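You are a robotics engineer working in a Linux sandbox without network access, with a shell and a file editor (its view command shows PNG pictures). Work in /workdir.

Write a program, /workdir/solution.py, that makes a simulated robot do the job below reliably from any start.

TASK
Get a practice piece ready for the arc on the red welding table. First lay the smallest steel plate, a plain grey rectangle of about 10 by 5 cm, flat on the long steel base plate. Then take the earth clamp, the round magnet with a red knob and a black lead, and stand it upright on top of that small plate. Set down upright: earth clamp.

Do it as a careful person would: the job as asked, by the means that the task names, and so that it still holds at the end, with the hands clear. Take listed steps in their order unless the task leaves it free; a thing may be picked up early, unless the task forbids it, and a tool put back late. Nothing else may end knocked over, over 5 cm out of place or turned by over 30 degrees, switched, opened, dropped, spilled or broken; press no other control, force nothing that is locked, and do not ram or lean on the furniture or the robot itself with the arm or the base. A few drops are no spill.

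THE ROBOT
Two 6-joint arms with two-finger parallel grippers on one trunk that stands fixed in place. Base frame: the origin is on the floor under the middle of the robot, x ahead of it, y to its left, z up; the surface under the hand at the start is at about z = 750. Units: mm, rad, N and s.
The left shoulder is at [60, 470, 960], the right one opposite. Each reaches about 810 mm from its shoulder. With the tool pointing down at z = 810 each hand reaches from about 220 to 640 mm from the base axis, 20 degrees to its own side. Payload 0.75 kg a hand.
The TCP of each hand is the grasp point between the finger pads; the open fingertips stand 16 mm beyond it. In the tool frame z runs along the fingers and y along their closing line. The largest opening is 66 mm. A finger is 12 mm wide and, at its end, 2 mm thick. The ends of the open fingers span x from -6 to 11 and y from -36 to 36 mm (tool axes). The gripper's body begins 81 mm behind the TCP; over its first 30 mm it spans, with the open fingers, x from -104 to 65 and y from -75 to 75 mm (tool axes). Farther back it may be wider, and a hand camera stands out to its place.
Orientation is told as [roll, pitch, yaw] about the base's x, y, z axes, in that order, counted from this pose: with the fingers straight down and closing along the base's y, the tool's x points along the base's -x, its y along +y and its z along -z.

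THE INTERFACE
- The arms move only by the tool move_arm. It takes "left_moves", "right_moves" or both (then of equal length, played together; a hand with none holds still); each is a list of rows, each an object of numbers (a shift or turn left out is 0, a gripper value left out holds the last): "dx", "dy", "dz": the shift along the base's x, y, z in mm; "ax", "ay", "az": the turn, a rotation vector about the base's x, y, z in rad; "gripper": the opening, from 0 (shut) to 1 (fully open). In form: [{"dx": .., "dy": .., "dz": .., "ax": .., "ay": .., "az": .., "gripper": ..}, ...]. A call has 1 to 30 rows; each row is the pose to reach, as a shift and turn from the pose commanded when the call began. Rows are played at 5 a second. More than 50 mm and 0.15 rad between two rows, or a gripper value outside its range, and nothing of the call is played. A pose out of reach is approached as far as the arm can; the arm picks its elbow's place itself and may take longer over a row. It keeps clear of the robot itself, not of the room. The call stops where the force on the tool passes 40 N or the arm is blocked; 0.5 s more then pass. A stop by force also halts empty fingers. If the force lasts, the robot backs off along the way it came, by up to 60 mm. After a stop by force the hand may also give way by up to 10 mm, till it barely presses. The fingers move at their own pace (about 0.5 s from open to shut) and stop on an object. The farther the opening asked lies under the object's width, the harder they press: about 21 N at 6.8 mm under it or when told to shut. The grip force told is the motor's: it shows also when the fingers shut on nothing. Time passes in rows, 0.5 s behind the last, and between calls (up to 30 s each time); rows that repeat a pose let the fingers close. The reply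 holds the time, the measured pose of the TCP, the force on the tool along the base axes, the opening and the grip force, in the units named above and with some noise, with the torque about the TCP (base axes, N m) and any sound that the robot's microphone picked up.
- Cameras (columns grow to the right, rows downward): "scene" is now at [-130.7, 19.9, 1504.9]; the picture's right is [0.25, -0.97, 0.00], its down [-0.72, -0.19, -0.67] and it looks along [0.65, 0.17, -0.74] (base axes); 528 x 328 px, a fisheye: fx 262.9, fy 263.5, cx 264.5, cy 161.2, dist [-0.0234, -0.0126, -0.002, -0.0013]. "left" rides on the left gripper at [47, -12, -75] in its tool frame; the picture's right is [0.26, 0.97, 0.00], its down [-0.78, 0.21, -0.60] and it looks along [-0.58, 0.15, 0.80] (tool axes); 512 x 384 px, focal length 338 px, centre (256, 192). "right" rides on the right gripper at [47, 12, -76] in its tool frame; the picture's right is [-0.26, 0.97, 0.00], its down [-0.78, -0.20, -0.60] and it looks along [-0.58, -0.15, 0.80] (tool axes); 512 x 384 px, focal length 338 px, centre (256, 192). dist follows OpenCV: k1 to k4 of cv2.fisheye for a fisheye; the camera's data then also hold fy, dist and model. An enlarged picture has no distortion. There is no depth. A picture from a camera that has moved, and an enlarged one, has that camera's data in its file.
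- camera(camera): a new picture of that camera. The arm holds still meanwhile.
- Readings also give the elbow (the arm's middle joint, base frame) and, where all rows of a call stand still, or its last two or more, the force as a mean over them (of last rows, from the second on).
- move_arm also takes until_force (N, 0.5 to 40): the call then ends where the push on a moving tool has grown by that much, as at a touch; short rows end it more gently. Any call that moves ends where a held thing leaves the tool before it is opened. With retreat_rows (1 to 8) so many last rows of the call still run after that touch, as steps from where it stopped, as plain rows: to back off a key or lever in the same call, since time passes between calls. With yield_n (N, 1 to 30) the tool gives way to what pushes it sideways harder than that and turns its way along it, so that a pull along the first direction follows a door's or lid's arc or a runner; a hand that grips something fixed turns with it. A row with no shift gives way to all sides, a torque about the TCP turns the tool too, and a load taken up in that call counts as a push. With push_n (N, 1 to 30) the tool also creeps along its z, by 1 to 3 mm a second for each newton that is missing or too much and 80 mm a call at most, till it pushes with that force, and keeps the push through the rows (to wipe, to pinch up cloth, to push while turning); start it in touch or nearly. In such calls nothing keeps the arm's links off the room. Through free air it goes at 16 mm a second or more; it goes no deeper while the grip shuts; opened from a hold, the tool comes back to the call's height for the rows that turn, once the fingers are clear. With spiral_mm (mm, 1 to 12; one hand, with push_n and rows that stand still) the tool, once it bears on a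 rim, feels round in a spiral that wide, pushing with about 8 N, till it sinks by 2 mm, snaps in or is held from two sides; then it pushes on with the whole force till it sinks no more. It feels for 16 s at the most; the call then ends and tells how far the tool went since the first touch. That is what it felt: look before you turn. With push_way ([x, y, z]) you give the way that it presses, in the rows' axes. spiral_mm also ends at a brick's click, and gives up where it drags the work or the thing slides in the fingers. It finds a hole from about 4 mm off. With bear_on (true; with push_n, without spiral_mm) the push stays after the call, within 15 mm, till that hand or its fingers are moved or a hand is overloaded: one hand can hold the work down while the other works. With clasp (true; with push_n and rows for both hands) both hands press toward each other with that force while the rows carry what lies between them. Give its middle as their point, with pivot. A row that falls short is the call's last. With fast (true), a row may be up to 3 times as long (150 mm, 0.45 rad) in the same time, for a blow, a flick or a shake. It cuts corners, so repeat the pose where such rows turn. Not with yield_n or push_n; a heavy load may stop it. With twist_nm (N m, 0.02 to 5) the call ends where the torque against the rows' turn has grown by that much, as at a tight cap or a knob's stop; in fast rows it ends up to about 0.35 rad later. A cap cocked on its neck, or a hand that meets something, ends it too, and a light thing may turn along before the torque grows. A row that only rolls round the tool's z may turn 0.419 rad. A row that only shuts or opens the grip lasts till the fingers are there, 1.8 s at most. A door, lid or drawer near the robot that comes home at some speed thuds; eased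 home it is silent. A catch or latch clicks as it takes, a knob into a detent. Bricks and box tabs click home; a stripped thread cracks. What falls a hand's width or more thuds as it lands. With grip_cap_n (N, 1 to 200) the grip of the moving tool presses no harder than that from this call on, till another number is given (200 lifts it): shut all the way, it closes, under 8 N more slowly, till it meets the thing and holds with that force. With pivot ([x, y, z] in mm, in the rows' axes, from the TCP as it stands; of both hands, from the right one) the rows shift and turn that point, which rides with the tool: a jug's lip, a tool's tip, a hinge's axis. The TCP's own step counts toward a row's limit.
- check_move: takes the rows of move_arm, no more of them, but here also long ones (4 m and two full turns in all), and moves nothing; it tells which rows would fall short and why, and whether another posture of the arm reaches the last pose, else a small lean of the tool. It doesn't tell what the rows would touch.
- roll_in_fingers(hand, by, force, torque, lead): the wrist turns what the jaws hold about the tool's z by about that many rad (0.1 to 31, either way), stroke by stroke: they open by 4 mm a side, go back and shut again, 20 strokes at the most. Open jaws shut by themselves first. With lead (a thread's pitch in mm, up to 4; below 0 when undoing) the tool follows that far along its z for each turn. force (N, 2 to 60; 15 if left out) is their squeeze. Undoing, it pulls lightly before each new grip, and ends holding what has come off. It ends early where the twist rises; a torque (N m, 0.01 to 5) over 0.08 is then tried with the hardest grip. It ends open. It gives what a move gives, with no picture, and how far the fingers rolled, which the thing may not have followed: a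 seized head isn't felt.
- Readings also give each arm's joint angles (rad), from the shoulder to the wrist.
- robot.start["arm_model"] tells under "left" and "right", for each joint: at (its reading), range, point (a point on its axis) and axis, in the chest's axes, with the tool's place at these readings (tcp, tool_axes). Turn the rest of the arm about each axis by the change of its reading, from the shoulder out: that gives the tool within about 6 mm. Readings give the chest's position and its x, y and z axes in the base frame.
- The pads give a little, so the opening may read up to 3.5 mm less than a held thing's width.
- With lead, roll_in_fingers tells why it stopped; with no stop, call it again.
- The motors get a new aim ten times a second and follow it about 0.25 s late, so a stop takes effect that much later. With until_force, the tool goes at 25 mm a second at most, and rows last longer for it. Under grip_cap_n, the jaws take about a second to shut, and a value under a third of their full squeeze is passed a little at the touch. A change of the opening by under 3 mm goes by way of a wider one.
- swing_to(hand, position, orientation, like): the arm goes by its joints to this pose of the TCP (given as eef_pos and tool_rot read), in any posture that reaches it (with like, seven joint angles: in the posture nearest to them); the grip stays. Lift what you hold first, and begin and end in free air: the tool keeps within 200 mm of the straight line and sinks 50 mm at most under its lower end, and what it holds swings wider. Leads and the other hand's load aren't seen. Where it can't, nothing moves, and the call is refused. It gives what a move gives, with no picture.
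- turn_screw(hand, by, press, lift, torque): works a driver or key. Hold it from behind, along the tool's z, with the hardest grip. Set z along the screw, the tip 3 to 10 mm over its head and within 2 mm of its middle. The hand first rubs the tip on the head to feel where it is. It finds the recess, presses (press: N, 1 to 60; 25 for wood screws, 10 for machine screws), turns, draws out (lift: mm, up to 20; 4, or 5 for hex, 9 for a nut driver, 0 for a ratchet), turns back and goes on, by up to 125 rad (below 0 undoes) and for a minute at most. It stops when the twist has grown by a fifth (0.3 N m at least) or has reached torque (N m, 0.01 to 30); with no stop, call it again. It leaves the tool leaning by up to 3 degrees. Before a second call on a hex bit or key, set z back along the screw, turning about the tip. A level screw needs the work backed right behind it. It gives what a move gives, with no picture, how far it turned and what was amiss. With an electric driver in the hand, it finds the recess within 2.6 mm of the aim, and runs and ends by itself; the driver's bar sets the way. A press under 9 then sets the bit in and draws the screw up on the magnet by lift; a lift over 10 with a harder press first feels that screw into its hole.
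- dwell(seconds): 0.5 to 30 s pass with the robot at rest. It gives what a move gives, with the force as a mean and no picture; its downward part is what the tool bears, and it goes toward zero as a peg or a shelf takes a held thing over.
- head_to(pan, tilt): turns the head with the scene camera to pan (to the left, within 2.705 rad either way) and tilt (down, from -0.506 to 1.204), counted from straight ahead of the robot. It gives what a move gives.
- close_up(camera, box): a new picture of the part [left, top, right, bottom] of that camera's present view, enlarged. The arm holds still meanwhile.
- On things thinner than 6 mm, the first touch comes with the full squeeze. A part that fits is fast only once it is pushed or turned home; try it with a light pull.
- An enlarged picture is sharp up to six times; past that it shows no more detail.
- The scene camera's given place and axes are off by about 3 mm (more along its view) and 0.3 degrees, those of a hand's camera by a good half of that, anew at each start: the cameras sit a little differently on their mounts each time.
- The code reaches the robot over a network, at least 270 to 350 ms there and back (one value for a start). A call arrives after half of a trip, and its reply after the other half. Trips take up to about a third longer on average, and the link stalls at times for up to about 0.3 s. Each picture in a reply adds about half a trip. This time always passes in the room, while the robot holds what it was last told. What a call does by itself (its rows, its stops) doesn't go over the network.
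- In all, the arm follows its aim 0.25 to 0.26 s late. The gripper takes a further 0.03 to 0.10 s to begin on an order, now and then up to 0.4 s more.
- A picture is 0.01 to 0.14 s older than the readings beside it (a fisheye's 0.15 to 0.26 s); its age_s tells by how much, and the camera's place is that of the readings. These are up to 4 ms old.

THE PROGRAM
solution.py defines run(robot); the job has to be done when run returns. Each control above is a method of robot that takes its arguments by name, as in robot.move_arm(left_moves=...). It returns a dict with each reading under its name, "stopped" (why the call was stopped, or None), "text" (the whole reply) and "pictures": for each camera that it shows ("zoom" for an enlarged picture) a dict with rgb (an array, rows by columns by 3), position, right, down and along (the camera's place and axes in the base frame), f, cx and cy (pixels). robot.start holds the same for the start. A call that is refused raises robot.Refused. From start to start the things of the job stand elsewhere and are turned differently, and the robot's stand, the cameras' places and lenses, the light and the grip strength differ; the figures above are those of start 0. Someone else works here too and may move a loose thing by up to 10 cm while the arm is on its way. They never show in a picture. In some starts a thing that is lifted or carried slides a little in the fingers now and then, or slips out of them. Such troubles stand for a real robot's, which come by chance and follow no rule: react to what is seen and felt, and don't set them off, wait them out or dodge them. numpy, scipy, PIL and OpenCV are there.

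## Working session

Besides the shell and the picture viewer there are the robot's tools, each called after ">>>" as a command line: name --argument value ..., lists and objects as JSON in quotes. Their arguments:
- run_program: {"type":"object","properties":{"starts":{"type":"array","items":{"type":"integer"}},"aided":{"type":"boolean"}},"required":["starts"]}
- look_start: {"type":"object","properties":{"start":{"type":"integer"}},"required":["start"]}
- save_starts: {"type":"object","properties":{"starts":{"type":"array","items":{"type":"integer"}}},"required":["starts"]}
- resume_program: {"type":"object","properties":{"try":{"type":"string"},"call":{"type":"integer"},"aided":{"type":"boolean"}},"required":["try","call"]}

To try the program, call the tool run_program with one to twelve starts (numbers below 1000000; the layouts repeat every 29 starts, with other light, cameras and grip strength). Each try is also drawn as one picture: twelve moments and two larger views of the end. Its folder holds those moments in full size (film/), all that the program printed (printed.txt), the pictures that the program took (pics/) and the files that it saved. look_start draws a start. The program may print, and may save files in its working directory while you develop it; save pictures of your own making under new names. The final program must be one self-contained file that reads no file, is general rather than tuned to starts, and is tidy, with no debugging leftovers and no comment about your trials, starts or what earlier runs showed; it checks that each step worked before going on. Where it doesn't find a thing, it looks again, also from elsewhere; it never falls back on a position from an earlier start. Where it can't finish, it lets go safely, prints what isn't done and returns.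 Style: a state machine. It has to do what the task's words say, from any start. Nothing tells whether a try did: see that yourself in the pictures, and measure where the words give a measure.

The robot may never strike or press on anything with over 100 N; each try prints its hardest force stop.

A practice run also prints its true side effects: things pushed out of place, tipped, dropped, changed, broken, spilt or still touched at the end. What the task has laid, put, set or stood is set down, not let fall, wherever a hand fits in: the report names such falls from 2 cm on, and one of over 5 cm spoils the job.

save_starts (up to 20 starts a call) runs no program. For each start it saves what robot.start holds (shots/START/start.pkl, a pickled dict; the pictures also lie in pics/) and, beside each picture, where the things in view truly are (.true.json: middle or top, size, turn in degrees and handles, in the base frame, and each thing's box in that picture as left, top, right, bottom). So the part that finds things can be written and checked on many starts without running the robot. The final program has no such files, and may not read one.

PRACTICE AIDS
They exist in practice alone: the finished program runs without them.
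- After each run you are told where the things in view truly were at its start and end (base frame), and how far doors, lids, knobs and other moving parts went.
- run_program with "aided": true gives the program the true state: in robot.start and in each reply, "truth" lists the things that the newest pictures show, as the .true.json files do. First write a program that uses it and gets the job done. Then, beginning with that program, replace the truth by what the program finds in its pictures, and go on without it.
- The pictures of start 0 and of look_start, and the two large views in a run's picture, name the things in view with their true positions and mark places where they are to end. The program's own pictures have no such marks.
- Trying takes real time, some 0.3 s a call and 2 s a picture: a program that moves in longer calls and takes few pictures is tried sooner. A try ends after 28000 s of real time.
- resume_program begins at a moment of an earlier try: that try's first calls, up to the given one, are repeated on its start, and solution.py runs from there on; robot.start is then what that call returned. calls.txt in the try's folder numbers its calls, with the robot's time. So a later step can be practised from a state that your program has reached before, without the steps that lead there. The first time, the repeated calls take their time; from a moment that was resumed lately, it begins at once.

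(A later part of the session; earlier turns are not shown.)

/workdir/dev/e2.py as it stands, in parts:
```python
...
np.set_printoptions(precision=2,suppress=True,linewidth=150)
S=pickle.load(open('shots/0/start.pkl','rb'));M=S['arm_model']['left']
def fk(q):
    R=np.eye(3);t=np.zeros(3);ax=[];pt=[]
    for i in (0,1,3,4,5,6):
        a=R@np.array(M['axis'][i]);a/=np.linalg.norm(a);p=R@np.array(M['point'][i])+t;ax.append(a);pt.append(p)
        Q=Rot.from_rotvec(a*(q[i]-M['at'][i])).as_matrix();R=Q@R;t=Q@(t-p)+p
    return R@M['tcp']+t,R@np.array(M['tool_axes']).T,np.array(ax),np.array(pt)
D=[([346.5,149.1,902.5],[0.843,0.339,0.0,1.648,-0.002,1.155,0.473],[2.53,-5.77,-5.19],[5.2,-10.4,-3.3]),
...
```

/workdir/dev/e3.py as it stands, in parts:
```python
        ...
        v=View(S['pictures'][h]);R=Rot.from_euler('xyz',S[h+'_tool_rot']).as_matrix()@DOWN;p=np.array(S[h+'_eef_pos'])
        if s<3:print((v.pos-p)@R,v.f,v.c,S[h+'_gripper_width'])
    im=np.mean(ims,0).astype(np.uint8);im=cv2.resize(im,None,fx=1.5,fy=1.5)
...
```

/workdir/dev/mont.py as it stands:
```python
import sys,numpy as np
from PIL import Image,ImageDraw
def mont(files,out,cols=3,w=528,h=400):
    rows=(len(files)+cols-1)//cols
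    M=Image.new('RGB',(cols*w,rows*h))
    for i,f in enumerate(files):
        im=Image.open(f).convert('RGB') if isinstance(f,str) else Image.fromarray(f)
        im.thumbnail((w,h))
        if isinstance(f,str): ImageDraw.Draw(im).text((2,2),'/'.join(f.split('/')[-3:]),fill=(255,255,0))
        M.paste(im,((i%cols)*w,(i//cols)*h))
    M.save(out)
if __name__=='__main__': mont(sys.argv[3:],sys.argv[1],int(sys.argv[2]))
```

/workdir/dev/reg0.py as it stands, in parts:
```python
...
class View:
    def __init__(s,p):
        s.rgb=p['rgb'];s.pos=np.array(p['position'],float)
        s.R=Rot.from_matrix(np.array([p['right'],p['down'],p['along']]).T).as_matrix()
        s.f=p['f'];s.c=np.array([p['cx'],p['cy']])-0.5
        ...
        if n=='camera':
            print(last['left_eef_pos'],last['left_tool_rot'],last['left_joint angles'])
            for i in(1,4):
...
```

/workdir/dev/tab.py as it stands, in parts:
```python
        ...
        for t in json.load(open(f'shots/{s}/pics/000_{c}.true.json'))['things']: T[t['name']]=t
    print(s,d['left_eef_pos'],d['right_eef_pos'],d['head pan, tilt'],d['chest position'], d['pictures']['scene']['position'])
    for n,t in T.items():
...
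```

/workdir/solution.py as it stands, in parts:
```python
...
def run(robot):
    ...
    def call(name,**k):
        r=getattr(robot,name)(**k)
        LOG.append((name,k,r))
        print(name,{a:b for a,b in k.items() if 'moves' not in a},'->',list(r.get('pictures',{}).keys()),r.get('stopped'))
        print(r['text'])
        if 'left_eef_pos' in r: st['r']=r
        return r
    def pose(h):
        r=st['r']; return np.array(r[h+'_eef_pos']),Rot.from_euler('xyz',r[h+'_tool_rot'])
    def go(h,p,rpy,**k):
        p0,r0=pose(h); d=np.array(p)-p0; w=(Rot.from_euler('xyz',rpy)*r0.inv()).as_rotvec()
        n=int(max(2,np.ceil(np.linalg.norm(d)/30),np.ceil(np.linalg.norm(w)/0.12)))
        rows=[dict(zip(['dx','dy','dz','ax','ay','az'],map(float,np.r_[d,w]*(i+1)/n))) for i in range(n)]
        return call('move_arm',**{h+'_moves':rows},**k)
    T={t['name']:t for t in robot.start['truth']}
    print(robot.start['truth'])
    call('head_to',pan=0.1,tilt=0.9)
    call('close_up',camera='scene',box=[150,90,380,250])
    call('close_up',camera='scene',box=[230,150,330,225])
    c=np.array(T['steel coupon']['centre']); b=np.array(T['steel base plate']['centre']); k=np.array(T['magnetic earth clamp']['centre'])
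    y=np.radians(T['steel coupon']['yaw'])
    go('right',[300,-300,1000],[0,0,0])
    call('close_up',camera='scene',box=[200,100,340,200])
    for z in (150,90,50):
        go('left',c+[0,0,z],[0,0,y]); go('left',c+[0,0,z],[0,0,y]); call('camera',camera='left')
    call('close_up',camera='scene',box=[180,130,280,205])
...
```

View /workdir/dev/a.png

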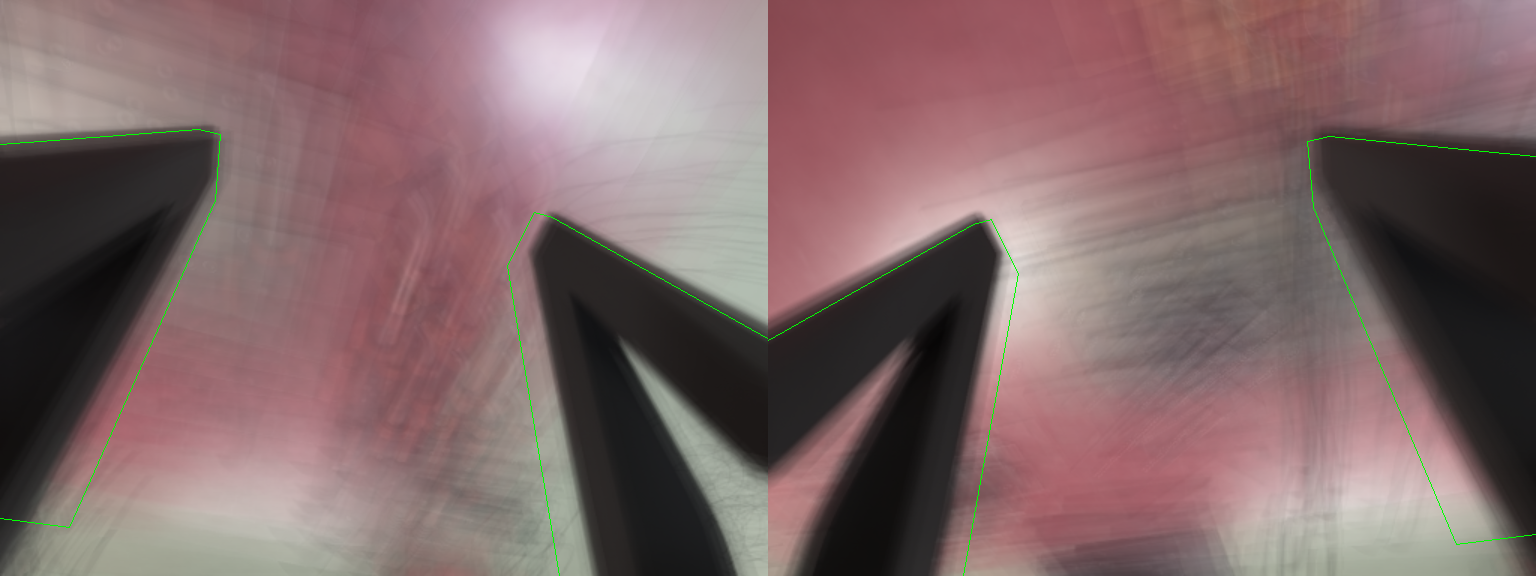

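```bash
cd /workdir; cat > dev/base.py <<'E'
import copy
import cv2
import numpy as np
from scipy.spatial.transform import Rotation as Rot

TABLE = 750.0
DOWN = np.diag([-1.0, 1.0, -1.0])
MAP_LO, MAP_HI = np.array([170.0, -480.0]), np.array([850.0, 520.0])

def turn(w):
    return Rot.from_rotvec(w).as_matrix()
def rotvec(m):
    return Rot.from_matrix(m).as_rotvec()
def heading(a):
    return np.array([np.cos(a), np.sin(a), 0.0])
def tool_axes(yaw, pitch):
    return turn([0, 0, yaw]) @ turn([0, pitch, 0]) @ DOWN
def wrap(a, period=2 * np.pi):
    return (a + period / 2) % period - period / 2

class View:
    def __init__(self, picture):
        self.rgb = np.ascontiguousarray(picture["rgb"])
        self.pos = np.array(picture["position"], float)
        self.axes = Rot.from_matrix(np.array([picture[k] for k in ("right", "down", "along")]).T).as_matrix()
        self.f = picture["f"]
        self.centre = np.array([picture["cx"], picture["cy"]]) - 0.5
        self.free = np.full(self.rgb.shape[:2], 255, np.uint8)
    def placed(self, pos, axes):
        other = copy.copy(self); other.pos, other.axes = pos, axes
        return other
    def project(self, points):
        local = (points - self.pos) @ self.axes
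        return self.centre + self.f * local[..., :2] / np.maximum(local[..., 2:], 1.0)
    def hide(self, points, margin=5):
        hull = cv2.convexHull(self.project(points).round().astype(np.int32))
        cv2.fillConvexPoly(self.free, hull, 0)
        cv2.polylines(self.free, [hull], True, 0, 2 * margin + 1)
    def sample(self, points):
        uv = self.project(points).astype(np.float32)
        return (cv2.remap(self.rgb, uv[..., 0], uv[..., 1], cv2.INTER_LINEAR),
                cv2.remap(self.free, uv[..., 0], uv[..., 1], cv2.INTER_LINEAR) > 250)

class Slab:
    def __init__(self, top, yaw, size):
        self.top = np.array(top, float); self.yaw = yaw; self.size = size
    def outside(self, points):
        d = points[..., :2] - self.top[:2]
        u = heading(self.yaw)[:2]
        return np.maximum(abs(d @ u) - self.size[0] / 2, abs(d @ [-u[1], u[0]]) - self.size[1] / 2)

def texture(rgb, valid, fine, coarse):
    log = np.log(rgb.astype(np.float32) + 8)
    layers = np.stack([log.mean(-1), 1.5 * (log[..., 0] - log[..., 2])], -1)
    weight = valid.astype(np.float32)[..., None]
    def blur(a, s):
        return cv2.GaussianBlur(a * weight, (0, 0), s).reshape(a.shape) / np.maximum(cv2.GaussianBlur(weight, (0, 0), s), 1e-3)[..., None]
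    band = blur(layers, fine) - blur(layers, coarse)
    return weight * band / np.sqrt(blur((band * band).sum(-1, keepdims=True), 1.5 * coarse) + 0.006 ** 2)

class Map:
    def __init__(self, views, slabs):
        self.views, self.slabs = views, slabs
    def grid(self, lo, hi, step):
        lo, hi = np.maximum(lo, MAP_LO), np.minimum(hi, MAP_HI)
        x, y = np.meshgrid(np.arange(lo[0], hi[0], step), np.arange(lo[1], hi[1], step), indexing="ij")
        points = np.stack([x, y, np.full_like(x, TABLE)], -1)
        for slab in self.slabs:
            points[slab.outside(points) < 0, 2] = slab.top[2]
        return points
    def seen(self, view, points):
        rgb, valid = view.sample(points)
        ray = view.pos - points
        valid &= np.linalg.norm(ray[..., :2], axis=-1) < 2.6 * ray[..., 2]
        for slab in self.slabs:
            rise = (slab.top[2] - points[..., 2:]) / ray[..., 2:]
            valid &= (rise[..., 0] <= 0) | (slab.outside(points + ray * rise) > 1.5)
        return rgb, valid & (rgb.max(-1) > 55) & (rgb.min(-1) < 240)
    def register(self, view, pivot, prior, search):
        ground = view.pos + view.axes[:, 2] * min((view.pos[2] - TABLE) / max(-view.axes[2, 2], 0.1), 1.5 * (view.pos[2] - TABLE))
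        reach = 1.5 * (view.pos[2] - TABLE) + 30
        lo, hi = ground[:2] - reach, ground[:2] + reach
        x = np.zeros(6)
        def moved(x):
            q = turn(x[:3]); return view.placed(pivot + q @ (view.pos - pivot) + x[3:], q @ view.axes)
        if search:
            points = self.grid(lo, hi, 2.0)
            known = texture(*self.seen(self.views[0], points), 2, 6)
            rgb, valid = self.seen(view, points)
            if valid.sum() < 500: return None
            pick = np.linspace(0, valid.sum() - 1, 900).astype(int)
            want = texture(rgb, valid, 2, 6)[valid][pick]; at = points[valid][pick]
            a = np.radians(np.arange(-11, 11.1, 1.1)); tries = np.stack(np.meshgrid(a, a, a), -1).reshape(-1, 3)
            tries = tries[np.linalg.norm(tries, axis=1) < 0.2]
            q = turn(tries); eye = (pivot + q @ (view.pos - pivot))[:, None]
            ray = (at - view.pos) @ q.transpose(0, 2, 1)
            cell = (((eye + ray * ((at[:, 2] - eye[..., 2]) / ray[..., 2])[..., None])[..., :2] - points[0, 0, :2]) / 2).astype(np.float32)
            score = (cv2.remap(known, cell[..., 1], cell[..., 0], cv2.INTER_LINEAR) * want).sum(-1).mean(-1)
            x[:3] = tries[score.argmax()]
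        for step, fine, coarse, rounds in ((3.0, 1.5, 4.5, 6), (2.0, 1, 4, 5), (1.25, 1, 4, 4)):
            points = self.grid(lo, hi, step)
            ref, ref_valid = self.seen(self.views[0], points)
            for _ in range(rounds):
                now = moved(x)
                rgb, valid = self.seen(now, points); valid &= ref_valid
                inner = cv2.erode(valid.astype(np.uint8), np.ones((3, 3))) > 0
                if inner.sum() * step ** 2 < 1500: return None
                f, h = texture(ref, valid, fine, coarse), texture(rgb, valid, fine, coarse)
                fh, ff, hh = (cv2.GaussianBlur(a.sum(-1), (0, 0), 2 * coarse)[inner] for a in (f * h, f * f, h * h))
                likeness = fh / np.sqrt(ff * hh + 1e-6)
                gx, gy = (g[inner] for g in np.gradient((f + h) / 2, step, axis=(0, 1)))
                ray = points[inner] - now.pos
                slope = np.stack([gx, gy, -(gx * ray[:, :1] + gy * ray[:, 1:2]) / ray[:, 2:]], -1)
                jac = np.concatenate([np.cross((points[inner] - pivot - x[3:])[:, None], slope), slope], -1).reshape(-1, 6)
                res = (h - f)[inner].ravel()
                weighted = jac * (np.repeat(np.clip(likeness, 0.05, 1) ** 3, 2) / (1 + res * res) * 0.05 / fine ** 2)[:, None]
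                info = weighted.T @ jac
                dx = np.linalg.solve(info + prior, weighted.T @ res - prior @ x)
                x = np.r_[rotvec(turn(dx[:3]) @ turn(x[:3])), x[3:] + dx[3:]]
        return x, info, likeness.mean()

FINGER = np.array([(-8, 0, 17), (7, 0, 17), (-8, 4, 17), (7, 4, 17), (-22, 0, -55), (16, 0, -55), (-24, 36, -55), (18, 36, -55)], float)

class Arm:
    JOINTS = [0, 1, 3, 4, 5, 6]
    def __init__(self, rig, side):
        self.rig, self.side = rig, side
        start = rig.robot.start
        model = start["arm_model"][side]
        chest, axes = np.array(start["chest position"]), np.array(start["chest axes"])
        self.at = np.array(model["at"])[self.JOINTS]
        self.limits = np.array(model["range"])[self.JOINTS]
        self.points = np.array(model["point"])[self.JOINTS] @ axes + chest
        self.shafts = np.array(model["axis"])[self.JOINTS] @ axes
        self.shafts /= np.linalg.norm(self.shafts, axis=1, keepdims=True)
        self.tcp = np.array(model["tcp"]) @ axes + chest
        self.tool = Rot.from_matrix((np.array(model["tool_axes"]) @ axes).T).as_matrix()
        self.shoulder = self.points[1]
        self.offset = np.zeros(6)
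        self.calibrated = False
        pos, tool = self.read_pose(); view = View(start["pictures"][side])
        self.mount = (view.pos - pos) @ tool, tool.T @ view.axes
    def reading(self, name):
        return self.rig.state[self.side + "_" + name]
    def read_pose(self):
        return np.array(self.reading("eef_pos")), Rot.from_euler("xyz", self.reading("tool_rot")).as_matrix() @ DOWN
    def forward(self, q):
        m, t, shafts, points = np.eye(3), np.zeros(3), [], []
        for shaft, point, angle in zip(self.shafts, self.points, q - self.at):
            shafts.append(m @ shaft); points.append(m @ point + t)
            step = turn(shafts[-1] * angle)
            m, t = step @ m, step @ (t - points[-1]) + points[-1]
        pos = m @ self.tcp + t
        return pos, m @ self.tool, np.r_[np.transpose(shafts), np.cross(shafts, pos - points).T]
    def inverse(self, pos, tool, q):
        scale = np.r_[[200.0] * 3, [1.0] * 3]
        for _ in range(30):
            p, m, jac = self.forward(q)
            err = np.r_[rotvec(tool @ m.T), pos - p] * scale
            if np.linalg.norm(err) < 0.02: break
            jac = jac * scale[:, None]
            q = q + np.clip(np.linalg.solve(jac.T @ jac + 25 * np.eye(6), jac.T @ err), -0.3, 0.3)
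        return q
    def motors(self, pose=None):
        return self.inverse(*(pose or self.read_pose()), np.array(self.reading("joint angles"))[self.JOINTS])
    def frame(self):
        return self.forward(self.motors() + self.offset)[:2]
    def pose(self):
        q = self.motors() + self.offset
        pos, tool, _ = self.forward(q)
        radial = np.arctan2(*(pos - self.shoulder)[1::-1])
        yaw = radial + wrap(np.arctan2(-tool[0, 1], tool[1, 1]) - radial)
        return np.r_[pos, yaw, np.arctan2(-tool[:, 2] @ heading(yaw), -tool[2, 2])]
    def move(self, *goals, step=25.0, rest=1, **options):
        q = self.motors(); pos0, tool0, _ = self.forward(q); q = q + self.offset
        here, path = self.pose(), []
        roll = np.arcsin(self.frame()[1][2, 1])
        for goal in goals:
            goal = np.array(goal, float)
            n = int(np.ceil(max(np.linalg.norm((goal - here)[:3]) / step, np.linalg.norm((goal - here)[3:]) / 0.11, abs(roll) / 0.04, 1)))
            path += [(here + (goal - here) * i / n, roll * (1 - i / n)) for i in range(1, n + 1)]
            here, roll = goal, 0.0
        poses = []
        for p, roll in path:
            q = self.inverse(p[:3], turn(heading(p[3]) * roll) @ tool_axes(*p[3:]), q)
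            poses.append(self.forward(q - self.offset)[:2])
        poses += poses[-1:] * rest
        for i in range(0, len(poses), 30):
            rows = [dict(zip(("dx", "dy", "dz", "ax", "ay", "az"), map(float, np.r_[p - pos0, rotvec(m @ tool0.T)]))) for p, m in poses[i:i + 30]]
            stopped = self.play(rows, **options)
            if stopped: return stopped
            pos0, tool0 = poses[i:i + 30][-1]
    def play(self, rows, **options):
        return self.rig.call("move_arm", **{self.side + "_moves": rows}, **options)["stopped"]
    def settle(self, goal, tolerance=1.5):
        for _ in range(3):
            pos, tool = self.frame()
            if np.linalg.norm(pos - goal[:3]) < tolerance and np.linalg.norm(rotvec(tool @ tool_axes(*goal[3:]).T)) < 0.01: break
            self.move(goal, step=8)
    def grip(self, opening):
        self.play([{"gripper": opening}] * 3)
    def look(self, table, held=None):
        view = View(self.rig.call("camera", camera=self.side)["pictures"][self.side])
        tool = view.axes @ self.mount[1].T
        q = self.motors((view.pos - tool @ self.mount[0], tool))
        def place():
            pos, tool, jac = self.forward(q + self.offset)
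            return view.placed(pos + tool @ self.mount[0], tool @ self.mount[1]), pos, tool, jac
        view, pos, tool, jac = place()
        for sign in (1, -1):
            view.hide(pos + ((FINGER + [0, self.reading("gripper_width") / 2, 0]) * [1, sign, 1]) @ tool.T)
        if held is not None: view.hide(pos + held @ tool.T)
        spread = np.radians(1.0 if self.calibrated else 5.0)
        prior = np.linalg.inv(jac @ jac.T * spread ** 2 + np.diag([1e-5] * 3 + [1.0] * 3))
        found = table.register(view, pos, prior, not self.calibrated)
        if found and found[2] > 0.35:
            x = found[0]
            self.offset = self.inverse(pos + x[3:], turn(x[:3]) @ tool, q + self.offset) - q
            self.calibrated = True
            print('  reg', np.degrees(x[:3]).round(1), x[3:].round(1), 'cc', round(found[2], 2), 'off', np.degrees(self.offset).round(1), 'sd', np.sqrt(np.diag(np.linalg.inv(found[1] + prior)))[3:].round(1))
        else: print('  reg failed', found and found[2])
        return place()[0]

class Rig:
    def __init__(self, robot):
        self.robot = robot; self.state = dict(robot.start); self.head = robot.start["pictures"]["scene"]
        self.arms = {s: Arm(self, s) for s in ("left", "right")}
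    def call(self, name, **arguments):
        reply = getattr(self.robot, name)(**arguments)
        self.state.update(reply)
        return reply
    def zoom(self, points):
        h = self.head
        local = (np.asarray(points, float) - h["position"]) @ np.array([h["right"], h["down"], h["along"]]).T
        r = np.linalg.norm(local[:, :2], axis=1); t = np.arctan2(r, local[:, 2])
        t = t * (1 + sum(k * t ** (2 * i + 2) for i, k in enumerate(h["dist"])))
        uv = local[:, :2] * (t / np.maximum(r, 1e-6))[:, None] * [h["f"], h["fy"]] + [h["cx"], h["cy"]]
        size = h["rgb"].shape[1::-1]
        box = [int(v) for v in np.r_[np.clip(uv.min(0), 0, size), np.clip(uv.max(0) + 1, 0, size)]]
        return View(self.call("close_up", camera="scene", box=box)["pictures"]["zoom"])
E
cat > dev/rec.py <<'E'

import pickle as _pk
class _Rec:
    def __init__(s,r): s.r=r; s.start=r.start; s.Refused=r.Refused; s.log=[('start',{},r.start)]
    def __getattr__(s,n):
        def f(**k):
            o=getattr(s.r,n)(**k); s.log.append((n,k,o))
            h=[h for h in('left','right') if h+'_moves' in k]
            if h:
                h=h[0];print(f'#{len(s.log)-1} t={o["t"]} {h} n={len(k[h+"_moves"])}',{a:b for a,b in k.items() if 'moves' not in a},o[h+'_eef_pos'],o[h+'_tool_rot'],'F',o[h+'_force'],'w',o[h+'_gripper_width'],o[h+'_grip_force'],o['stopped'] or '',[l for l in o['text'].split('\n') if not l.startswith(('left','right','t:','chest','head'))] or '')
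            else:
                print(f'#{len(s.log)-1}',n,k,[(t['name'][-6:],t['centre'],t['yaw'],t['tilt']) for t in o.get('truth',[]) if t['name'] in('steel coupon','magnetic earth clamp')] or '')
            return o
        return f
_run=run
def run(robot):
    r=_Rec(robot)
    try: _run(r)
    finally:
        import cv2 as _cv
        for n,k,o in r.log:
            o['pictures']={c:{**p,'rgb':_cv.imencode('.png',p['rgb'])[1]} for c,p in o.get('pictures',{}).items()}
        _pk.dump(r.log,open('log.pkl','wb'))
E
cat > dev/proto.py <<'E'

def run(robot):
    np.set_printoptions(precision=2,suppress=True,linewidth=160)
    rig=Rig(robot);L,R=rig.arms['left'],rig.arms['right']
    def truth(n):
        return {t['name']:t for t in rig.state['truth']}[n]
    def slab(n):
        t=truth(n);return Slab([*t['centre'][:2],t['foot_top_z'][1]],np.radians(t['yaw']),t['size'])
    rig.call('head_to',pan=0.05,tilt=0.9);rig.head=rig.call('camera',camera='scene')['pictures']['scene']
    R.move([330,-480,1000,0,0],step=40);L.move([330,480,1000,0,0],step=40)
    def survey():
        v=rig.zoom([[x,y,750] for x in(200,800) for y in(-330,0,450)])
        return Map([v],[slab('steel base plate'),slab('steel coupon')])
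    M=survey();b,c=M.slabs;k=np.array(truth('magnetic earth clamp')['centre'])
    def near(p,r=90): return rig.zoom([[p[0]+x,p[1]+y,p[2]] for x in(-r,r) for y in(-r,r)])
    near(c.top);near(k)
    yaw=-0.7+wrap(c.yaw+0.7,np.pi)
    L.move([*c.top[:2],930,-0.5,0],step=40);L.look(M)
    g=np.r_[c.top[:2],860,yaw,0];L.move(g);L.settle(g);L.look(M)
    g[2]=800;L.move(g);L.settle(g);L.look(M)
    g[2]=774;L.move(g,step=8);L.settle(g);L.look(M)
    for i in range(6):
        L.play([{'dz':-1.5},{'dz':-3},{'dz':-3},{'dz':-3}]);print('   ',L.pose())
    L.look(M)
    L.play([{'dz':3},{'dz':6},{'dz':6}]);print('   ',L.pose())
    L.grip(0.0);print('   ',L.pose());L.look(M)
    held=np.array([[x,y,z] for x in(-52,52) for y in(-27,27) for z in(9,17)],float)
    g[2]=792;L.move(g,step=6);print('   ',L.pose());L.settle(g);L.look(M,held);near(c.top)
    s=np.r_[b.top[:2]+[-5,140],792,-np.pi/2 if yaw<-0.8 else 0,0]
    L.move(s,step=14);L.settle(s);print('   ',L.pose());L.look(M,held);near(s)
    s[2]=765;L.move(s,step=3,until_force=6);print('   ',L.pose());L.look(M,held)
    L.grip(1.0);print('   ',L.pose());s[2]=850;L.move(s,step=12);L.look(M)
    L.move([330,480,1000,0,0],step=40)
    M=survey();c=M.slabs[1];near(c.top)
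    g=np.r_[k[:2],920,0,0];L.move(g,step=40);L.look(M)
    g[2]=865;L.move(g);L.settle(g);L.look(M)
    g[2]=828;L.move(g,step=10);L.settle(g);L.look(M)
    L.grip(0.0);held=np.array([[r*np.cos(a),r*np.sin(a),z] for a in np.arange(0,6.3,.4) for r,z in((18,-10),(27,32),(27,50))])
    L.look(M,held)
    g[2]=842;L.move(g,step=5);L.settle(g);print('   ',L.pose());L.look(M,held);near(k)
    s=np.r_[c.top[:2],842,0,0];L.move((g+s)/2,step=14);near(L.pose());L.move(s,step=14);L.settle(s);print('   ',L.pose());L.look(M,held);near(s)
    s[2]=824;L.move(s,step=5);L.settle(s);print('   ',L.pose());L.look(M,held);near(s)
    s[2]=806;L.move(s,step=3,until_force=6);print('   ',L.pose());L.look(M,held);near(s)
    L.grip(1.0);print('   ',L.pose());L.look(M);s[2]=900;L.move(s,step=12);L.look(M)
    L.move([330,300,950,-2.7,0],step=40);L.look(M);L.move([280,200,900,-2.7,0],step=40);L.look(M)
    L.move([330,480,1000,0,0],step=40);survey();near(c.top)
E
cat dev/base.py dev/proto.py dev/rec.py > solution.py; python3 -c "import solution"
```

```text
(no output)
```

>>> run_program --starts '[0]' --aided true

```text
start 0: the program ran to its end; ended at 142 s after 93 calls; force stops 0; side effects: none; picture: runs/004_start0/film.png
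truly, at the start (base frame, mm): steel coupon middle [347.0, 149.0, 753.0], turned -21.0 degrees; steel base plate middle [517.0, 9.0, 754.0], turned -90.0 degrees; magnetic earth clamp middle [309.0, 9.0, 808.0], turned -90.0 degrees; gas nozzle middle [473.0, 321.0, 762.0], turned -40.0 degrees; sanding block middle [301.0, 0.0, 765.0], turned -90.0 degrees; torch trigger middle [646.0, 351.0, 766.0], slid to -0.0 (shut 0.0, open 5.0); welding torch middle [626.0, 340.0, 765.0], turned -40.0 degrees; thin test plate middle [552.0, -98.0, 769.0], turned -95.0 degrees; thick test plate middle [548.0, -103.0, 762.0], turned -87.0 degrees; welded test plate middle [568.0, -105.0, 774.0], turned -52.0 degrees
truly, at the end (base frame, mm): steel coupon middle [511.0, 154.0, 761.0], turned 7.0 degrees; steel base plate middle [517.0, 9.0, 754.0], turned -90.0 degrees; magnetic earth clamp middle [508.0, 155.0, 792.0], turned -77.0 degrees; gas nozzle middle [473.0, 321.0, 762.0], turned -40.0 degrees; welding torch middle [626.0, 340.0, 765.0], turned -40.0 degrees; tacked steel tee middle [700.0, -450.0, 778.0], turned -90.0 degrees
truly, parts that move: torch trigger slides from 0 (shut) to 5 (open) mm: -0 at the start, -0 to -0 on the way, -0 at the end
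6.4, -3.1, -0.2] w 30.9 21.0 stopped in row 3 (left hand): the force on the tool changed by as much as was asked; the commanded pose now lies on the row's line, as far along as the tool got ["stopped in row 3 (left hand): the force on the tool changed by as much as was asked; the commanded pose now lies on the row's line, as far along as the tool got"]
    [515.62 153.26 819.88  -0.    -0.  ]
#81 camera {'camera': 'left'} [('coupon', [515.0, 152.0, 761.0], 0.0, 0), (' clamp', [516.0, 155.0, 798.0], -92.0, 6)]
  reg [-0. -0. -0.] [-0.1 -0.   0.1] cc 0.37 off [ 3.   0.7 -0.6 -6.9 -1.8  0.7] sd [1.  1.  1.4]
#82 close_up {'camera': 'scene', 'box': [204, 121, 260, 160]} [('coupon', [515.0, 152.0, 761.0], 0.0, 0), (' clamp', [515.0, 155.0, 798.0], -92.0, 6)]
#83 t=119.8 left n=3 {} [512.9, 162.2, 824.7] [-0.073, 0.089, 0.063] F [4.8, -2.7, 0.8] w 65.8 0.2  
    [515.23 153.59 819.4   -0.01  -0.  ]
#84 camera {'camera': 'left'} [('coupon', [511.0, 154.0, 761.0], 7.0, 0), (' clamp', [508.0, 155.0, 792.0], -77.0, 2)]
  reg [-0.3 -0.1 -0. ] [-0.4  0.4  0.3] cc 0.52 off [ 3.   0.3  0.1 -6.7 -2.4  0.5] sd [0.5 0.6 0.7]
#85 t=123.3 left n=8 {} [511.9, 161.4, 889.5] [-0.058, 0.115, 0.049] F [-2.3, 2.5, -8.5] w 65.8 0.0  
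#86 camera {'camera': 'left'} [('coupon', [511.0, 154.0, 761.0], 7.0, 0), (' clamp', [508.0, 155.0, 792.0], -77.0, 2)]
  reg [ 0.  -0.  -0.1] [-0.4 -0.4 -0.7] cc 0.65 off [ 3.   0.3  0.3 -6.7 -2.5  0.5] sd [0.3 0.5 0.6]
#87 t=130.8 left n=26 {} [327.5, 293.3, 975.8] [-0.031, -0.173, -2.614] F [11.4, -6.7, 0.1] w 65.8 0.0  
#88 camera {'camera': 'left'} [('coupon', [511.0, 154.0, 761.0], 7.0, 0), (' clamp', [508.0, 155.0, 792.0], -77.0, 2)]
  reg [-0.5  0.2  0. ] [-0.7 -5.9 -2.5] cc 0.49 off [ 3.6  0.9  0.1 -6.1 -3.   0.9] sd [1.4 1.  0.9]
#89 t=134.0 left n=5 {} [274.6, 208.8, 915.4] [0.005, -0.089, -2.609] F [2.9, -1.2, 5.9] w 65.8 0.1  
#90 camera {'camera': 'left'} [('coupon', [511.0, 154.0, 761.0], 7.0, 0), (' clamp', [508.0, 155.0, 792.0], -77.0, 2)]
  reg [-0.1 -0.3  0.1] [ 2.7 -0.4  0.2] cc 0.4 off [ 3.4  1.  -0.2 -6.4 -3.2  0.9] sd [1.2 1.1 1.1]
#91 t=141.2 left n=26 {} [316.8, 473.3, 997.9] [-0.106, 0.063, 0.051] F [-5.8, -1.3, -7.6] w 65.8 0.1  
#92 close_up {'camera': 'scene', 'box': [138, 101, 372, 229]} [('coupon', [511.0, 154.0, 761.0], 7.0, 0), (' clamp', [508.0, 155.0, 792.0], -77.0, 2)]
#93 close_up {'camera': 'scene', 'box': [206, 129, 260, 167]} [('coupon', [511.0, 154.0, 761.0], 7.0, 0), (' clamp', [508.0, 155.0, 792.0], -77.0, 2)]
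```

```bash
cd /workdir; cut -c1-210 runs/004_start0/printed.txt; ls runs/004_start0/pics | grep png | tr '\n' ' '
```

```text
#1 head_to {'pan': 0.05, 'tilt': 0.9} [('coupon', [347.0, 149.0, 753.0], -21.0, 0), (' clamp', [309.0, 9.0, 808.0], -90.0, 1)]
#2 camera {'camera': 'scene'} [('coupon', [347.0, 149.0, 753.0], -21.0, 0), (' clamp', [309.0, 9.0, 808.0], -90.0, 1)]
#3 t=4.9 right n=11 {} [330.0, -480.4, 1002.6] [0.016, 0.014, 0.002] F [13.0, 0.7, 3.6] w 66.2 0.0  
#4 t=7.4 left n=8 {} [332.5, 478.6, 1003.1] [-0.011, 0.004, 0.0] F [13.6, 0.2, 1.4] w 65.9 0.0  
#5 close_up {'camera': 'scene', 'box': [138, 101, 372, 229]} [('coupon', [347.0, 149.0, 753.0], -21.0, 0), (' clamp', [309.0, 9.0, 808.0], -90.0, 1)]
#6 close_up {'camera': 'scene', 'box': [198, 163, 258, 211]} [('coupon', [347.0, 149.0, 753.0], -21.0, 0), (' clamp', [309.0, 9.0, 808.0], -90.0, 1)]
#7 close_up {'camera': 'scene', 'box': [238, 164, 300, 216]} [('coupon', [347.0, 149.0, 753.0], -21.0, 0), (' clamp', [309.0, 9.0, 808.0], -90.0, 1)]
#8 t=11.7 left n=10 {} [343.7, 153.7, 929.3] [0.005, -0.007, -0.497] F [-10.6, 12.3, -3.2] w 65.9 0.0  
#9 camera {'camera': 'left'} [('coupon', [347.0, 149.0, 753.0], -21.0, 0), (' clamp', [309.0, 9.0, 808.0], -90.0, 1)]
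  reg [ 2.6 -5.9 -4.8] [  6.1 -10.3  -3.3] cc 0.68 off [ 3.1  1.1 -0.7 -6.7 -2.2  0.7] sd [0.2 0.3 0.4]
#10 t=15.9 left n=4 {} [344.7, 153.1, 871.9] [-0.08, 0.061, -0.281] F [2.2, -2.4, 6.4] w 65.9 0.0  
#11 t=17.2 left n=2 {} [342.9, 156.7, 865.9] [-0.072, 0.074, -0.269] F [2.6, -3.2, 4.8] w 65.9 0.0  
#12 camera {'camera': 'left'} [('coupon', [347.0, 149.0, 753.0], -21.0, 0), (' clamp', [309.0, 9.0, 808.0], -90.0, 1)]
  reg [-0.1 -0.2  0.1] [-0.3 -0.1  0.5] cc 0.62 off [ 3.2  0.9 -0.5 -6.8 -2.4  0.9] sd [0.3 0.3 0.6]
#13 t=20.3 left n=4 {} [344.5, 158.8, 805.8] [-0.065, 0.08, -0.248] F [3.5, -3.4, 5.7] w 65.9 0.1  
#14 t=21.5 left n=2 {} [344.3, 159.0, 804.7] [-0.066, 0.077, -0.251] F [2.3, -2.6, 5.1] w 65.9 0.1  
#15 t=22.8 left n=2 {} [344.1, 159.1, 804.5] [-0.067, 0.077, -0.257] F [-2.5, 2.4, 3.2] w 65.9 0.1  
#16 t=24.1 left n=2 {} [344.7, 160.2, 804.3] [-0.063, 0.075, -0.257] F [-1.8, 2.2, 3.2] w 65.9 0.1  
#17 camera {'camera': 'left'} [('coupon', [347.0, 149.0, 753.0], -21.0, 0), (' clamp', [309.0, 9.0, 808.0], -90.0, 1)]
  reg [ 0.1 -0.1  0.2] [ 0.8 -0.   0.4] cc 0.73 off [ 3.2  1.  -0.7 -7.  -2.2  1.2] sd [0.5 0.4 0.7]
#18 t=26.9 left n=5 {} [347.4, 157.3, 783.2] [-0.065, 0.063, -0.253] F [1.5, -1.4, 5.8] w 65.9 0.1  
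#19 t=28.2 left n=2 {} [345.9, 157.5, 780.7] [-0.061, 0.068, -0.255] F [3.7, -3.0, 4.0] w 65.9 0.0  
#20 t=29.4 left n=2 {} [344.3, 158.1, 778.6] [-0.068, 0.077, -0.256] F [0.9, -1.8, 4.6] w 65.9 0.1  
#21 t=30.7 left n=2 {} [344.7, 159.2, 778.0] [-0.065, 0.075, -0.257] F [3.4, -2.8, 3.0] w 65.9 0.0  
#22 camera {'camera': 'left'} [('coupon', [347.0, 149.0, 753.0], -21.0, 0), (' clamp', [309.0, 9.0, 808.0], -90.0, 1)]
  reg [ 0.  -0.1  0. ] [-0.2  0.4  0.4] cc 0.75 off [ 3.2  0.8 -0.5 -7.1 -2.3  1.4] sd [0.9 0.5 1. ]
#23 t=33.3 left n=4 {} [344.0, 159.7, 776.2] [-0.063, 0.077, -0.256] F [0.4, -0.9, 5.0] w 65.9 0.0  
    [345.58 150.46 770.97  -0.37   0.  ]
#24 t=35.0 left n=4 {} [344.2, 159.8, 773.8] [-0.061, 0.077, -0.257] F [0.8, 0.1, 5.4] w 65.9 0.0  
    [345.73 150.49 768.58  -0.37   0.  ]
#25 t=36.6 left n=4 {} [344.5, 159.9, 770.9] [-0.062, 0.075, -0.255] F [3.2, -1.7, 4.9] w 65.9 0.0  
    [345.88 150.51 765.69  -0.37   0.  ]
#26 t=38.2 left n=4 {} [344.5, 159.9, 769.4] [-0.061, 0.075, -0.255] F [1.6, -1.9, 9.1] w 65.9 0.2  
    [345.84 150.47 764.19  -0.37   0.  ]
#27 t=39.9 left n=4 {} [344.6, 159.9, 769.4] [-0.063, 0.073, -0.255] F [-0.6, 0.5, 14.9] w 65.9 0.0  
    [345.89 150.44 764.2   -0.37  -0.  ]
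#28 t=41.6 left n=4 {} [344.6, 159.9, 769.3] [-0.063, 0.073, -0.255] F [-2.4, 1.5, 19.3] w 65.9 0.1  
    [345.89 150.44 764.1   -0.37  -0.  ]
#29 camera {'camera': 'left'} [('coupon', [347.0, 149.0, 753.0], -21.0, 0), (' clamp', [309.0, 9.0, 808.0], -90.0, 1)]
  reg [-0.1 -0.1  0.1] [-0.6  0.1  0.4] cc 0.72 off [ 3.3  0.7 -0.3 -7.1 -2.5  1.5] sd [1.2 0.6 1.2]
#30 t=43.8 left n=3 {} [344.6, 160.0, 769.4] [-0.063, 0.073, -0.255] F [-1.8, -0.2, 10.9] w 65.9 0.1  
    [345.33 150.67 764.61  -0.37  -0.  ]
#31 t=45.4 left n=3 {} [345.6, 161.5, 769.2] [-0.058, 0.073, -0.251] F [-7.1, 7.2, 8.0] w 49.7 21.0  
    [346.45 152.09 764.47  -0.37  -0.  ]
#32 camera {'camera': 'left'} [('coupon', [349.0, 152.0, 753.0], -21.0, 0), (' clamp', [309.0, 9.0, 808.0], -90.0, 1)]
  reg [-0.  -0.  -0.1] [-0.1 -0.1 -0.1] cc 0.54 off [ 3.3  0.7 -0.3 -7.1 -2.5  1.4] sd [1.4 1.  1.3]
#33 t=48.3 left n=6 {} [337.3, 164.2, 775.5] [-0.042, 0.124, -0.259] F [-1.7, 1.0, -11.7] w 49.7 21.6  
    [339.02 155.99 770.07  -0.37   0.05]
#34 t=50.2 left n=5 {} [345.7, 156.7, 796.0] [-0.066, 0.08, -0.253] F [-0.1, 0.7, -11.6] w 49.7 21.5  
#35 t=51.4 left n=2 {} [347.0, 156.2, 799.3] [-0.07, 0.071, -0.257] F [7.1, -7.2, -9.2] w 49.7 20.9  
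#36 t=52.7 left n=2 {} [347.2, 155.9, 799.5] [-0.071, 0.07, -0.258] F [7.1, -7.6, -8.4] w 49.7 21.2  
#37 camera {'camera': 'left'} [('coupon', [351.0, 147.0, 783.0], -21.0, 2), (' clamp', [309.0, 9.0, 808.0], -90.0, 1)]
  reg [ 0.   0.2 -0. ] [ 1.2 -0.3 -0. ] cc 0.76 off [ 3.1  0.9 -0.7 -6.9 -2.2  1.1] sd [0.7 0.7 0.9]
#38 close_up {'camera': 'scene', 'box': [198, 163, 258, 211]} [('coupon', [351.0, 147.0, 784.0], -21.0, 2), (' clamp', [309.0, 9.0, 808.0], -90.0, 1)]
#39 t=57.6 left n=13 {} [508.7, 157.8, 805.5] [-0.085, 0.077, 0.059] F [-22.6, 12.8, -1.1] w 49.7 21.5  
#40 t=58.8 left n=2 {} [509.4, 158.6, 798.6] [-0.068, 0.096, 0.075] F [-22.5, 13.6, -0.1] w 49.7 21.4  
    [511.83 148.49 791.97   0.     0.  ]
#41 camera {'camera': 'left'} [('coupon', [514.0, 152.0, 782.0], 0.0, 1), (' clamp', [309.0, 9.0, 808.0], -90.0, 1)]
  reg [ 0.1  0.1 -0.2] [-0.4  1.6  1. ] cc 0.56 off [ 3.   0.6 -0.4 -6.9 -2.1  0.9] sd [1.  1.  1.1]
#42 close_up {'camera': 'scene', 'box': [205, 124, 260, 163]} [('coupon', [514.0, 152.0, 782.0], 0.0, 1), (' clamp', [309.0, 9.0, 808.0], -90.0, 1)]
#43 t=62.2 left n=11 {'until_force': 6} [510.2, 158.2, 789.1] [-0.068, 0.096, 0.082] F [-1.0, 0.4, -2.0] w 49.7 21.2 stopped in row 6 (left hand): the force on the tool changed by as much as was asked; the comm
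    [512.01 149.61 783.44   0.01   0.  ]
#44 camera {'camera': 'left'} [('coupon', [515.0, 152.0, 773.0], 0.0, 1), (' clamp', [309.0, 9.0, 808.0], -90.0, 1)]
  reg [ 0.  -0.1 -0.2] [-0.   0.3 -0.2] cc 0.53 off [ 3.   0.5 -0.2 -7.  -2.3  0.7] sd [1.2 1.1 1.2]
#45 t=64.6 left n=3 {} [510.2, 158.3, 789.2] [-0.068, 0.096, 0.082] F [-4.4, 1.4, -0.6] w 65.6 0.1  
    [511.97 150.02 783.33   0.     0.  ]
#46 t=66.8 left n=7 {} [507.9, 159.3, 841.4] [-0.063, 0.115, 0.066] F [-2.5, 1.5, -8.7] w 65.6 0.0  
#47 camera {'camera': 'left'} [('coupon', [515.0, 152.0, 761.0], 0.0, 0), (' clamp', [309.0, 9.0, 808.0], -90.0, 1)]
  reg [-0.3  0.1 -0.2] [-0.5 -0.2  0.2] cc 0.57 off [ 3.   0.4  0.2 -6.7 -2.5  0.5] sd [0.4 0.5 0.6]
#48 t=71.3 left n=12 {} [334.0, 465.1, 1028.7] [-0.15, 0.01, 0.065] F [12.9, -0.3, 3.2] w 65.6 0.0  
#49 close_up {'camera': 'scene', 'box': [138, 101, 372, 229]} [('coupon', [515.0, 152.0, 761.0], 0.0, 0), (' clamp', [309.0, 9.0, 808.0], -90.0, 1)]
#50 close_up {'camera': 'scene', 'box': [206, 129, 260, 167]} [('coupon', [515.0, 152.0, 761.0], 0.0, 0), (' clamp', [309.0, 9.0, 808.0], -90.0, 1)]
#51 t=75.8 left n=13 {} [304.3, 20.4, 923.4] [-0.015, 0.105, 0.052] F [-11.2, 20.0, -2.9] w 65.6 0.1  
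#52 camera {'camera': 'left'} [('coupon', [515.0, 152.0, 761.0], 0.0, 0), (' clamp', [309.0, 9.0, 808.0], -90.0, 1)]
  reg [0.1 0.2 0.2] [ 2.8 -3.  -2.5] cc 0.59 off [ 2.8  1.5 -1.4 -6.6 -1.9  0.4] sd [0.2 0.3 0.5]
#53 t=79.5 left n=4 {} [306.0, 17.1, 878.3] [-0.03, 0.106, 0.072] F [-0.4, -1.0, 3.9] w 65.6 0.0  
#54 t=80.7 left n=2 {} [305.9, 19.5, 873.3] [-0.021, 0.112, 0.071] F [1.1, -4.3, 6.2] w 65.6 0.1  
#55 camera {'camera': 'left'} [('coupon', [515.0, 152.0, 761.0], 0.0, 0), (' clamp', [309.0, 9.0, 808.0], -90.0, 1)]
  reg [ 0.  -0.1  0. ] [0.2 0.4 0.4] cc 0.57 off [ 2.8  1.4 -1.4 -6.7 -1.9  0.5] sd [0.4 0.5 0.7]
#56 t=83.9 left n=5 {} [306.8, 19.4, 835.8] [-0.023, 0.115, 0.082] F [1.4, -4.1, 5.6] w 65.6 0.0  
#57 camera {'camera': 'left'} [('coupon', [515.0, 152.0, 761.0], 0.0, 0), (' clamp', [309.0, 9.0, 808.0], -90.0, 1)]
  reg [-0.   0.1 -0.1] [0.3 0.8 0.4] cc 0.48 off [ 2.7  1.3 -1.2 -6.5 -1.9  0.2] sd [0.6 0.7 1.1]
#58 t=86.9 left n=3 {} [306.6, 19.9, 834.8] [-0.021, 0.113, 0.08] F [4.2, -6.0, 7.2] w 30.9 21.4  
#59 camera {'camera': 'left'} [('coupon', [515.0, 152.0, 761.0], 0.0, 0), (' clamp', [310.0, 10.0, 808.0], -91.0, 0)]
  reg [ 0.  -0.1  0.1] [0.4 0.3 0.1] cc 0.43 off [ 2.6  1.3 -1.2 -6.6 -2.   0.3] sd [0.8 1.1 1.5]
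#60 t=89.7 left n=4 {} [306.2, 23.5, 837.5] [0.0, 0.119, 0.082] F [-7.6, 13.1, -4.4] w 30.9 20.7  
#61 t=91.2 left n=3 {} [307.0, 20.4, 842.0] [-0.007, 0.12, 0.084] F [-4.2, 9.2, -8.2] w 30.9 21.2  
#62 t=92.5 left n=2 {} [306.5, 18.3, 843.5] [-0.012, 0.117, 0.082] F [9.1, -11.5, -7.1] w 30.9 21.0  
#63 t=93.7 left n=2 {} [306.8, 17.0, 847.9] [-0.021, 0.11, 0.077] F [14.7, -20.4, -6.7] w 30.9 21.0  
    [309.7    7.77 840.57  -0.    -0.  ]
#64 camera {'camera': 'left'} [('coupon', [515.0, 152.0, 761.0], 0.0, 0), (' clamp', [310.0, 7.0, 822.0], -92.0, 0)]
  reg [-0. -0. -0.] [-0.5 -0.6  0.3] cc 0.38 off [ 2.7  1.3 -1.3 -6.6 -1.9  0.4] sd [0.9 1.  1.5]
#65 close_up {'camera': 'scene', 'box': [238, 164, 300, 216]} [('coupon', [515.0, 152.0, 761.0], 0.0, 0), (' clamp', [310.0, 7.0, 822.0], -92.0, 0)]
#66 t=98.4 left n=11 {} [398.5, 86.8, 851.5] [-0.058, 0.119, 0.068] F [-6.1, 4.8, -8.2] w 30.9 20.8  
#67 close_up {'camera': 'scene', 'box': [218, 135, 279, 182]} [('coupon', [515.0, 152.0, 761.0], 0.0, 0), (' clamp', [401.0, 78.0, 824.0], -92.0, 6)]
#68 t=102.0 left n=11 {} [512.0, 156.7, 865.3] [-0.099, 0.078, 0.066] F [-16.4, 9.5, -3.2] w 30.9 20.8  
#69 t=103.6 left n=4 {} [512.5, 159.7, 853.6] [-0.084, 0.079, 0.066] F [-2.3, 2.0, 1.3] w 30.9 21.0  
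#70 t=104.8 left n=2 {} [510.6, 160.9, 850.8] [-0.077, 0.084, 0.065] F [3.6, -2.4, 2.9] w 30.9 20.8  
#71 t=106.1 left n=2 {} [509.0, 161.1, 847.6] [-0.072, 0.091, 0.065] F [-7.7, 4.4, -0.2] w 30.9 20.7  
    [514.71 153.1  840.04   0.    -0.  ]
#72 camera {'camera': 'left'} [('coupon', [515.0, 152.0, 761.0], 0.0, 0), (' clamp', [510.0, 155.0, 819.0], -92.0, 7)]
  reg [ 0.3 -0.  -0. ] [-2.8 -0.7  2. ] cc 0.42 off [ 3.   0.8 -0.7 -6.8 -1.8  0.7] sd [0.7 1.  1.1]
#73 close_up {'camera': 'scene', 'box': [202, 114, 259, 153]} [('coupon', [515.0, 152.0, 761.0], 0.0, 0), (' clamp', [510.0, 155.0, 819.0], -92.0, 7)]
#74 t=109.7 left n=5 {} [508.0, 160.8, 828.6] [-0.061, 0.105, 0.065] F [-17.0, 10.3, 0.4] w 30.9 21.2  
#75 t=110.9 left n=2 {} [512.4, 158.7, 828.6] [-0.082, 0.094, 0.07] F [-6.0, 2.8, 0.6] w 30.9 21.4  
#76 t=112.3 left n=2 {} [514.0, 160.7, 828.1] [-0.082, 0.093, 0.07] F [0.5, -0.2, -0.1] w 30.9 21.2  
#77 t=113.6 left n=2 {} [513.2, 163.1, 825.9] [-0.072, 0.09, 0.066] F [0.3, -0.3, -2.7] w 30.9 21.2  
    [515.8  154.22 820.25  -0.     0.  ]
#78 camera {'camera': 'left'} [('coupon', [515.0, 152.0, 761.0], 0.0, 0), (' clamp', [516.0, 156.0, 799.0], -92.0, 7)]
  reg [ 0. -0. -0.] [-0.1  0.3  0.3] cc 0.38 off [ 3.   0.7 -0.6 -6.9 -1.8  0.7] sd [1.  1.  1.4]
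#79 close_up {'camera': 'scene', 'box': [203, 118, 259, 156]} [('coupon', [515.0, 152.0, 761.0], 0.0, 0), (' clamp', [515.0, 156.0, 799.0], -92.0, 7)]
#80 t=116.6 left n=6 {'until_force': 6} [513.2, 161.9, 825.2] [-0.073, 0.087, 0.066] F [6.4, -3.1, -0.2] w 30.9 21.0 stopped in row 3 (left hand): the force on the tool changed by as much as was asked; the comm
    [515.62 153.26 819.88  -0.    -0.  ]
#81 camera {'camera': 'left'} [('coupon', [515.0, 152.0, 761.0], 0.0, 0), (' clamp', [516.0, 155.0, 798.0], -92.0, 6)]
  reg [-0. -0. -0.] [-0.1 -0.   0.1] cc 0.37 off [ 3.   0.7 -0.6 -6.9 -1.8  0.7] sd [1.  1.  1.4]
#82 close_up {'camera': 'scene', 'box': [204, 121, 260, 160]} [('coupon', [515.0, 152.0, 761.0], 0.0, 0), (' clamp', [515.0, 155.0, 798.0], -92.0, 6)]
#83 t=119.8 left n=3 {} [512.9, 162.2, 824.7] [-0.073, 0.089, 0.063] F [4.8, -2.7, 0.8] w 65.8 0.2  
    [515.23 153.59 819.4   -0.01  -0.  ]
#84 camera {'camera': 'left'} [('coupon', [511.0, 154.0, 761.0], 7.0, 0), (' clamp', [508.0, 155.0, 792.0], -77.0, 2)]
  reg [-0.3 -0.1 -0. ] [-0.4  0.4  0.3] cc 0.52 off [ 3.   0.3  0.1 -6.7 -2.4  0.5] sd [0.5 0.6 0.7]
#85 t=123.3 left n=8 {} [511.9, 161.4, 889.5] [-0.058, 0.115, 0.049] F [-2.3, 2.5, -8.5] w 65.8 0.0  
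#86 camera {'camera': 'left'} [('coupon', [511.0, 154.0, 761.0], 7.0, 0), (' clamp', [508.0, 155.0, 792.0], -77.0, 2)]
  reg [ 0.  -0.  -0.1] [-0.4 -0.4 -0.7] cc 0.65 off [ 3.   0.3  0.3 -6.7 -2.5  0.5] sd [0.3 0.5 0.6]
#87 t=130.8 left n=26 {} [327.5, 293.3, 975.8] [-0.031, -0.173, -2.614] F [11.4, -6.7, 0.1] w 65.8 0.0  
#88 camera {'camera': 'left'} [('coupon', [511.0, 154.0, 761.0], 7.0, 0), (' clamp', [508.0, 155.0, 792.0], -77.0, 2)]
  reg [-0.5  0.2  0. ] [-0.7 -5.9 -2.5] cc 0.49 off [ 3.6  0.9  0.1 -6.1 -3.   0.9] sd [1.4 1.  0.9]
#89 t=134.0 left n=5 {} [274.6, 208.8, 915.4] [0.005, -0.089, -2.609] F [2.9, -1.2, 5.9] w 65.8 0.1  
#90 camera {'camera': 'left'} [('coupon', [511.0, 154.0, 761.0], 7.0, 0), (' clamp', [508.0, 155.0, 792.0], -77.0, 2)]
  reg [-0.1 -0.3  0.1] [ 2.7 -0.4  0.2] cc 0.4 off [ 3.4  1.  -0.2 -6.4 -3.2  0.9] sd [1.2 1.1 1.1]
#91 t=141.2 left n=26 {} [316.8, 473.3, 997.9] [-0.106, 0.063, 0.051] F [-5.8, -1.3, -7.6] w 65.8 0.1  
#92 close_up {'camera': 'scene', 'box': [138, 101, 372, 229]} [('coupon', [511.0, 154.0, 761.0], 7.0, 0), (' clamp', [508.0, 155.0, 792.0], -77.0, 2)]
#93 close_up {'camera': 'scene', 'box': [206, 129, 260, 167]} [('coupon', [511.0, 154.0, 761.0], 7.0, 0), (' clamp', [508.0, 155.0, 792.0], -77.0, 2)]
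000_left.png 000_right.png 000_scene.png 002_scene.png 006_zoom.png 007_zoom.png 008_zoom.png 010_left.png 014_left.png 020_left.png 026_left.png 035_left.png 039_left.png 045_left.png 046_zoom.png 050_left.png 051_zoom.png 053_left.png 057_left.png 060_zoom.png 061_zoom.png 063_left.png 067_left.png 069_left.png 072_left.png 078_left.png 079_zoom.png 082_zoom.png 088_left.png 089_zoom.png 095_left.png 096_zoom.png 099_left.png 100_zoom.png 102_left.png 105_left.png 108_left.png 110_left.png 113_zoom.png 114_zoom.png 
```

```bash
cd /workdir; P=runs/004_start0/pics; python3 dev/mont.py dev/a.png 3 $P/{026,039,045,050,053,069,072,078,088,095,102,108}_left.png; python3 - <<'E'
import sys;sys.path.insert(0,'dev')
from mont import mont
P='runs/004_start0/pics/'
mont([P+n+'_zoom.png' for n in '046 051 060 061 079 082 089 096 100 113 114'.split()],'dev/b.png',4,420,420)
E
```

```text
(no output)
```

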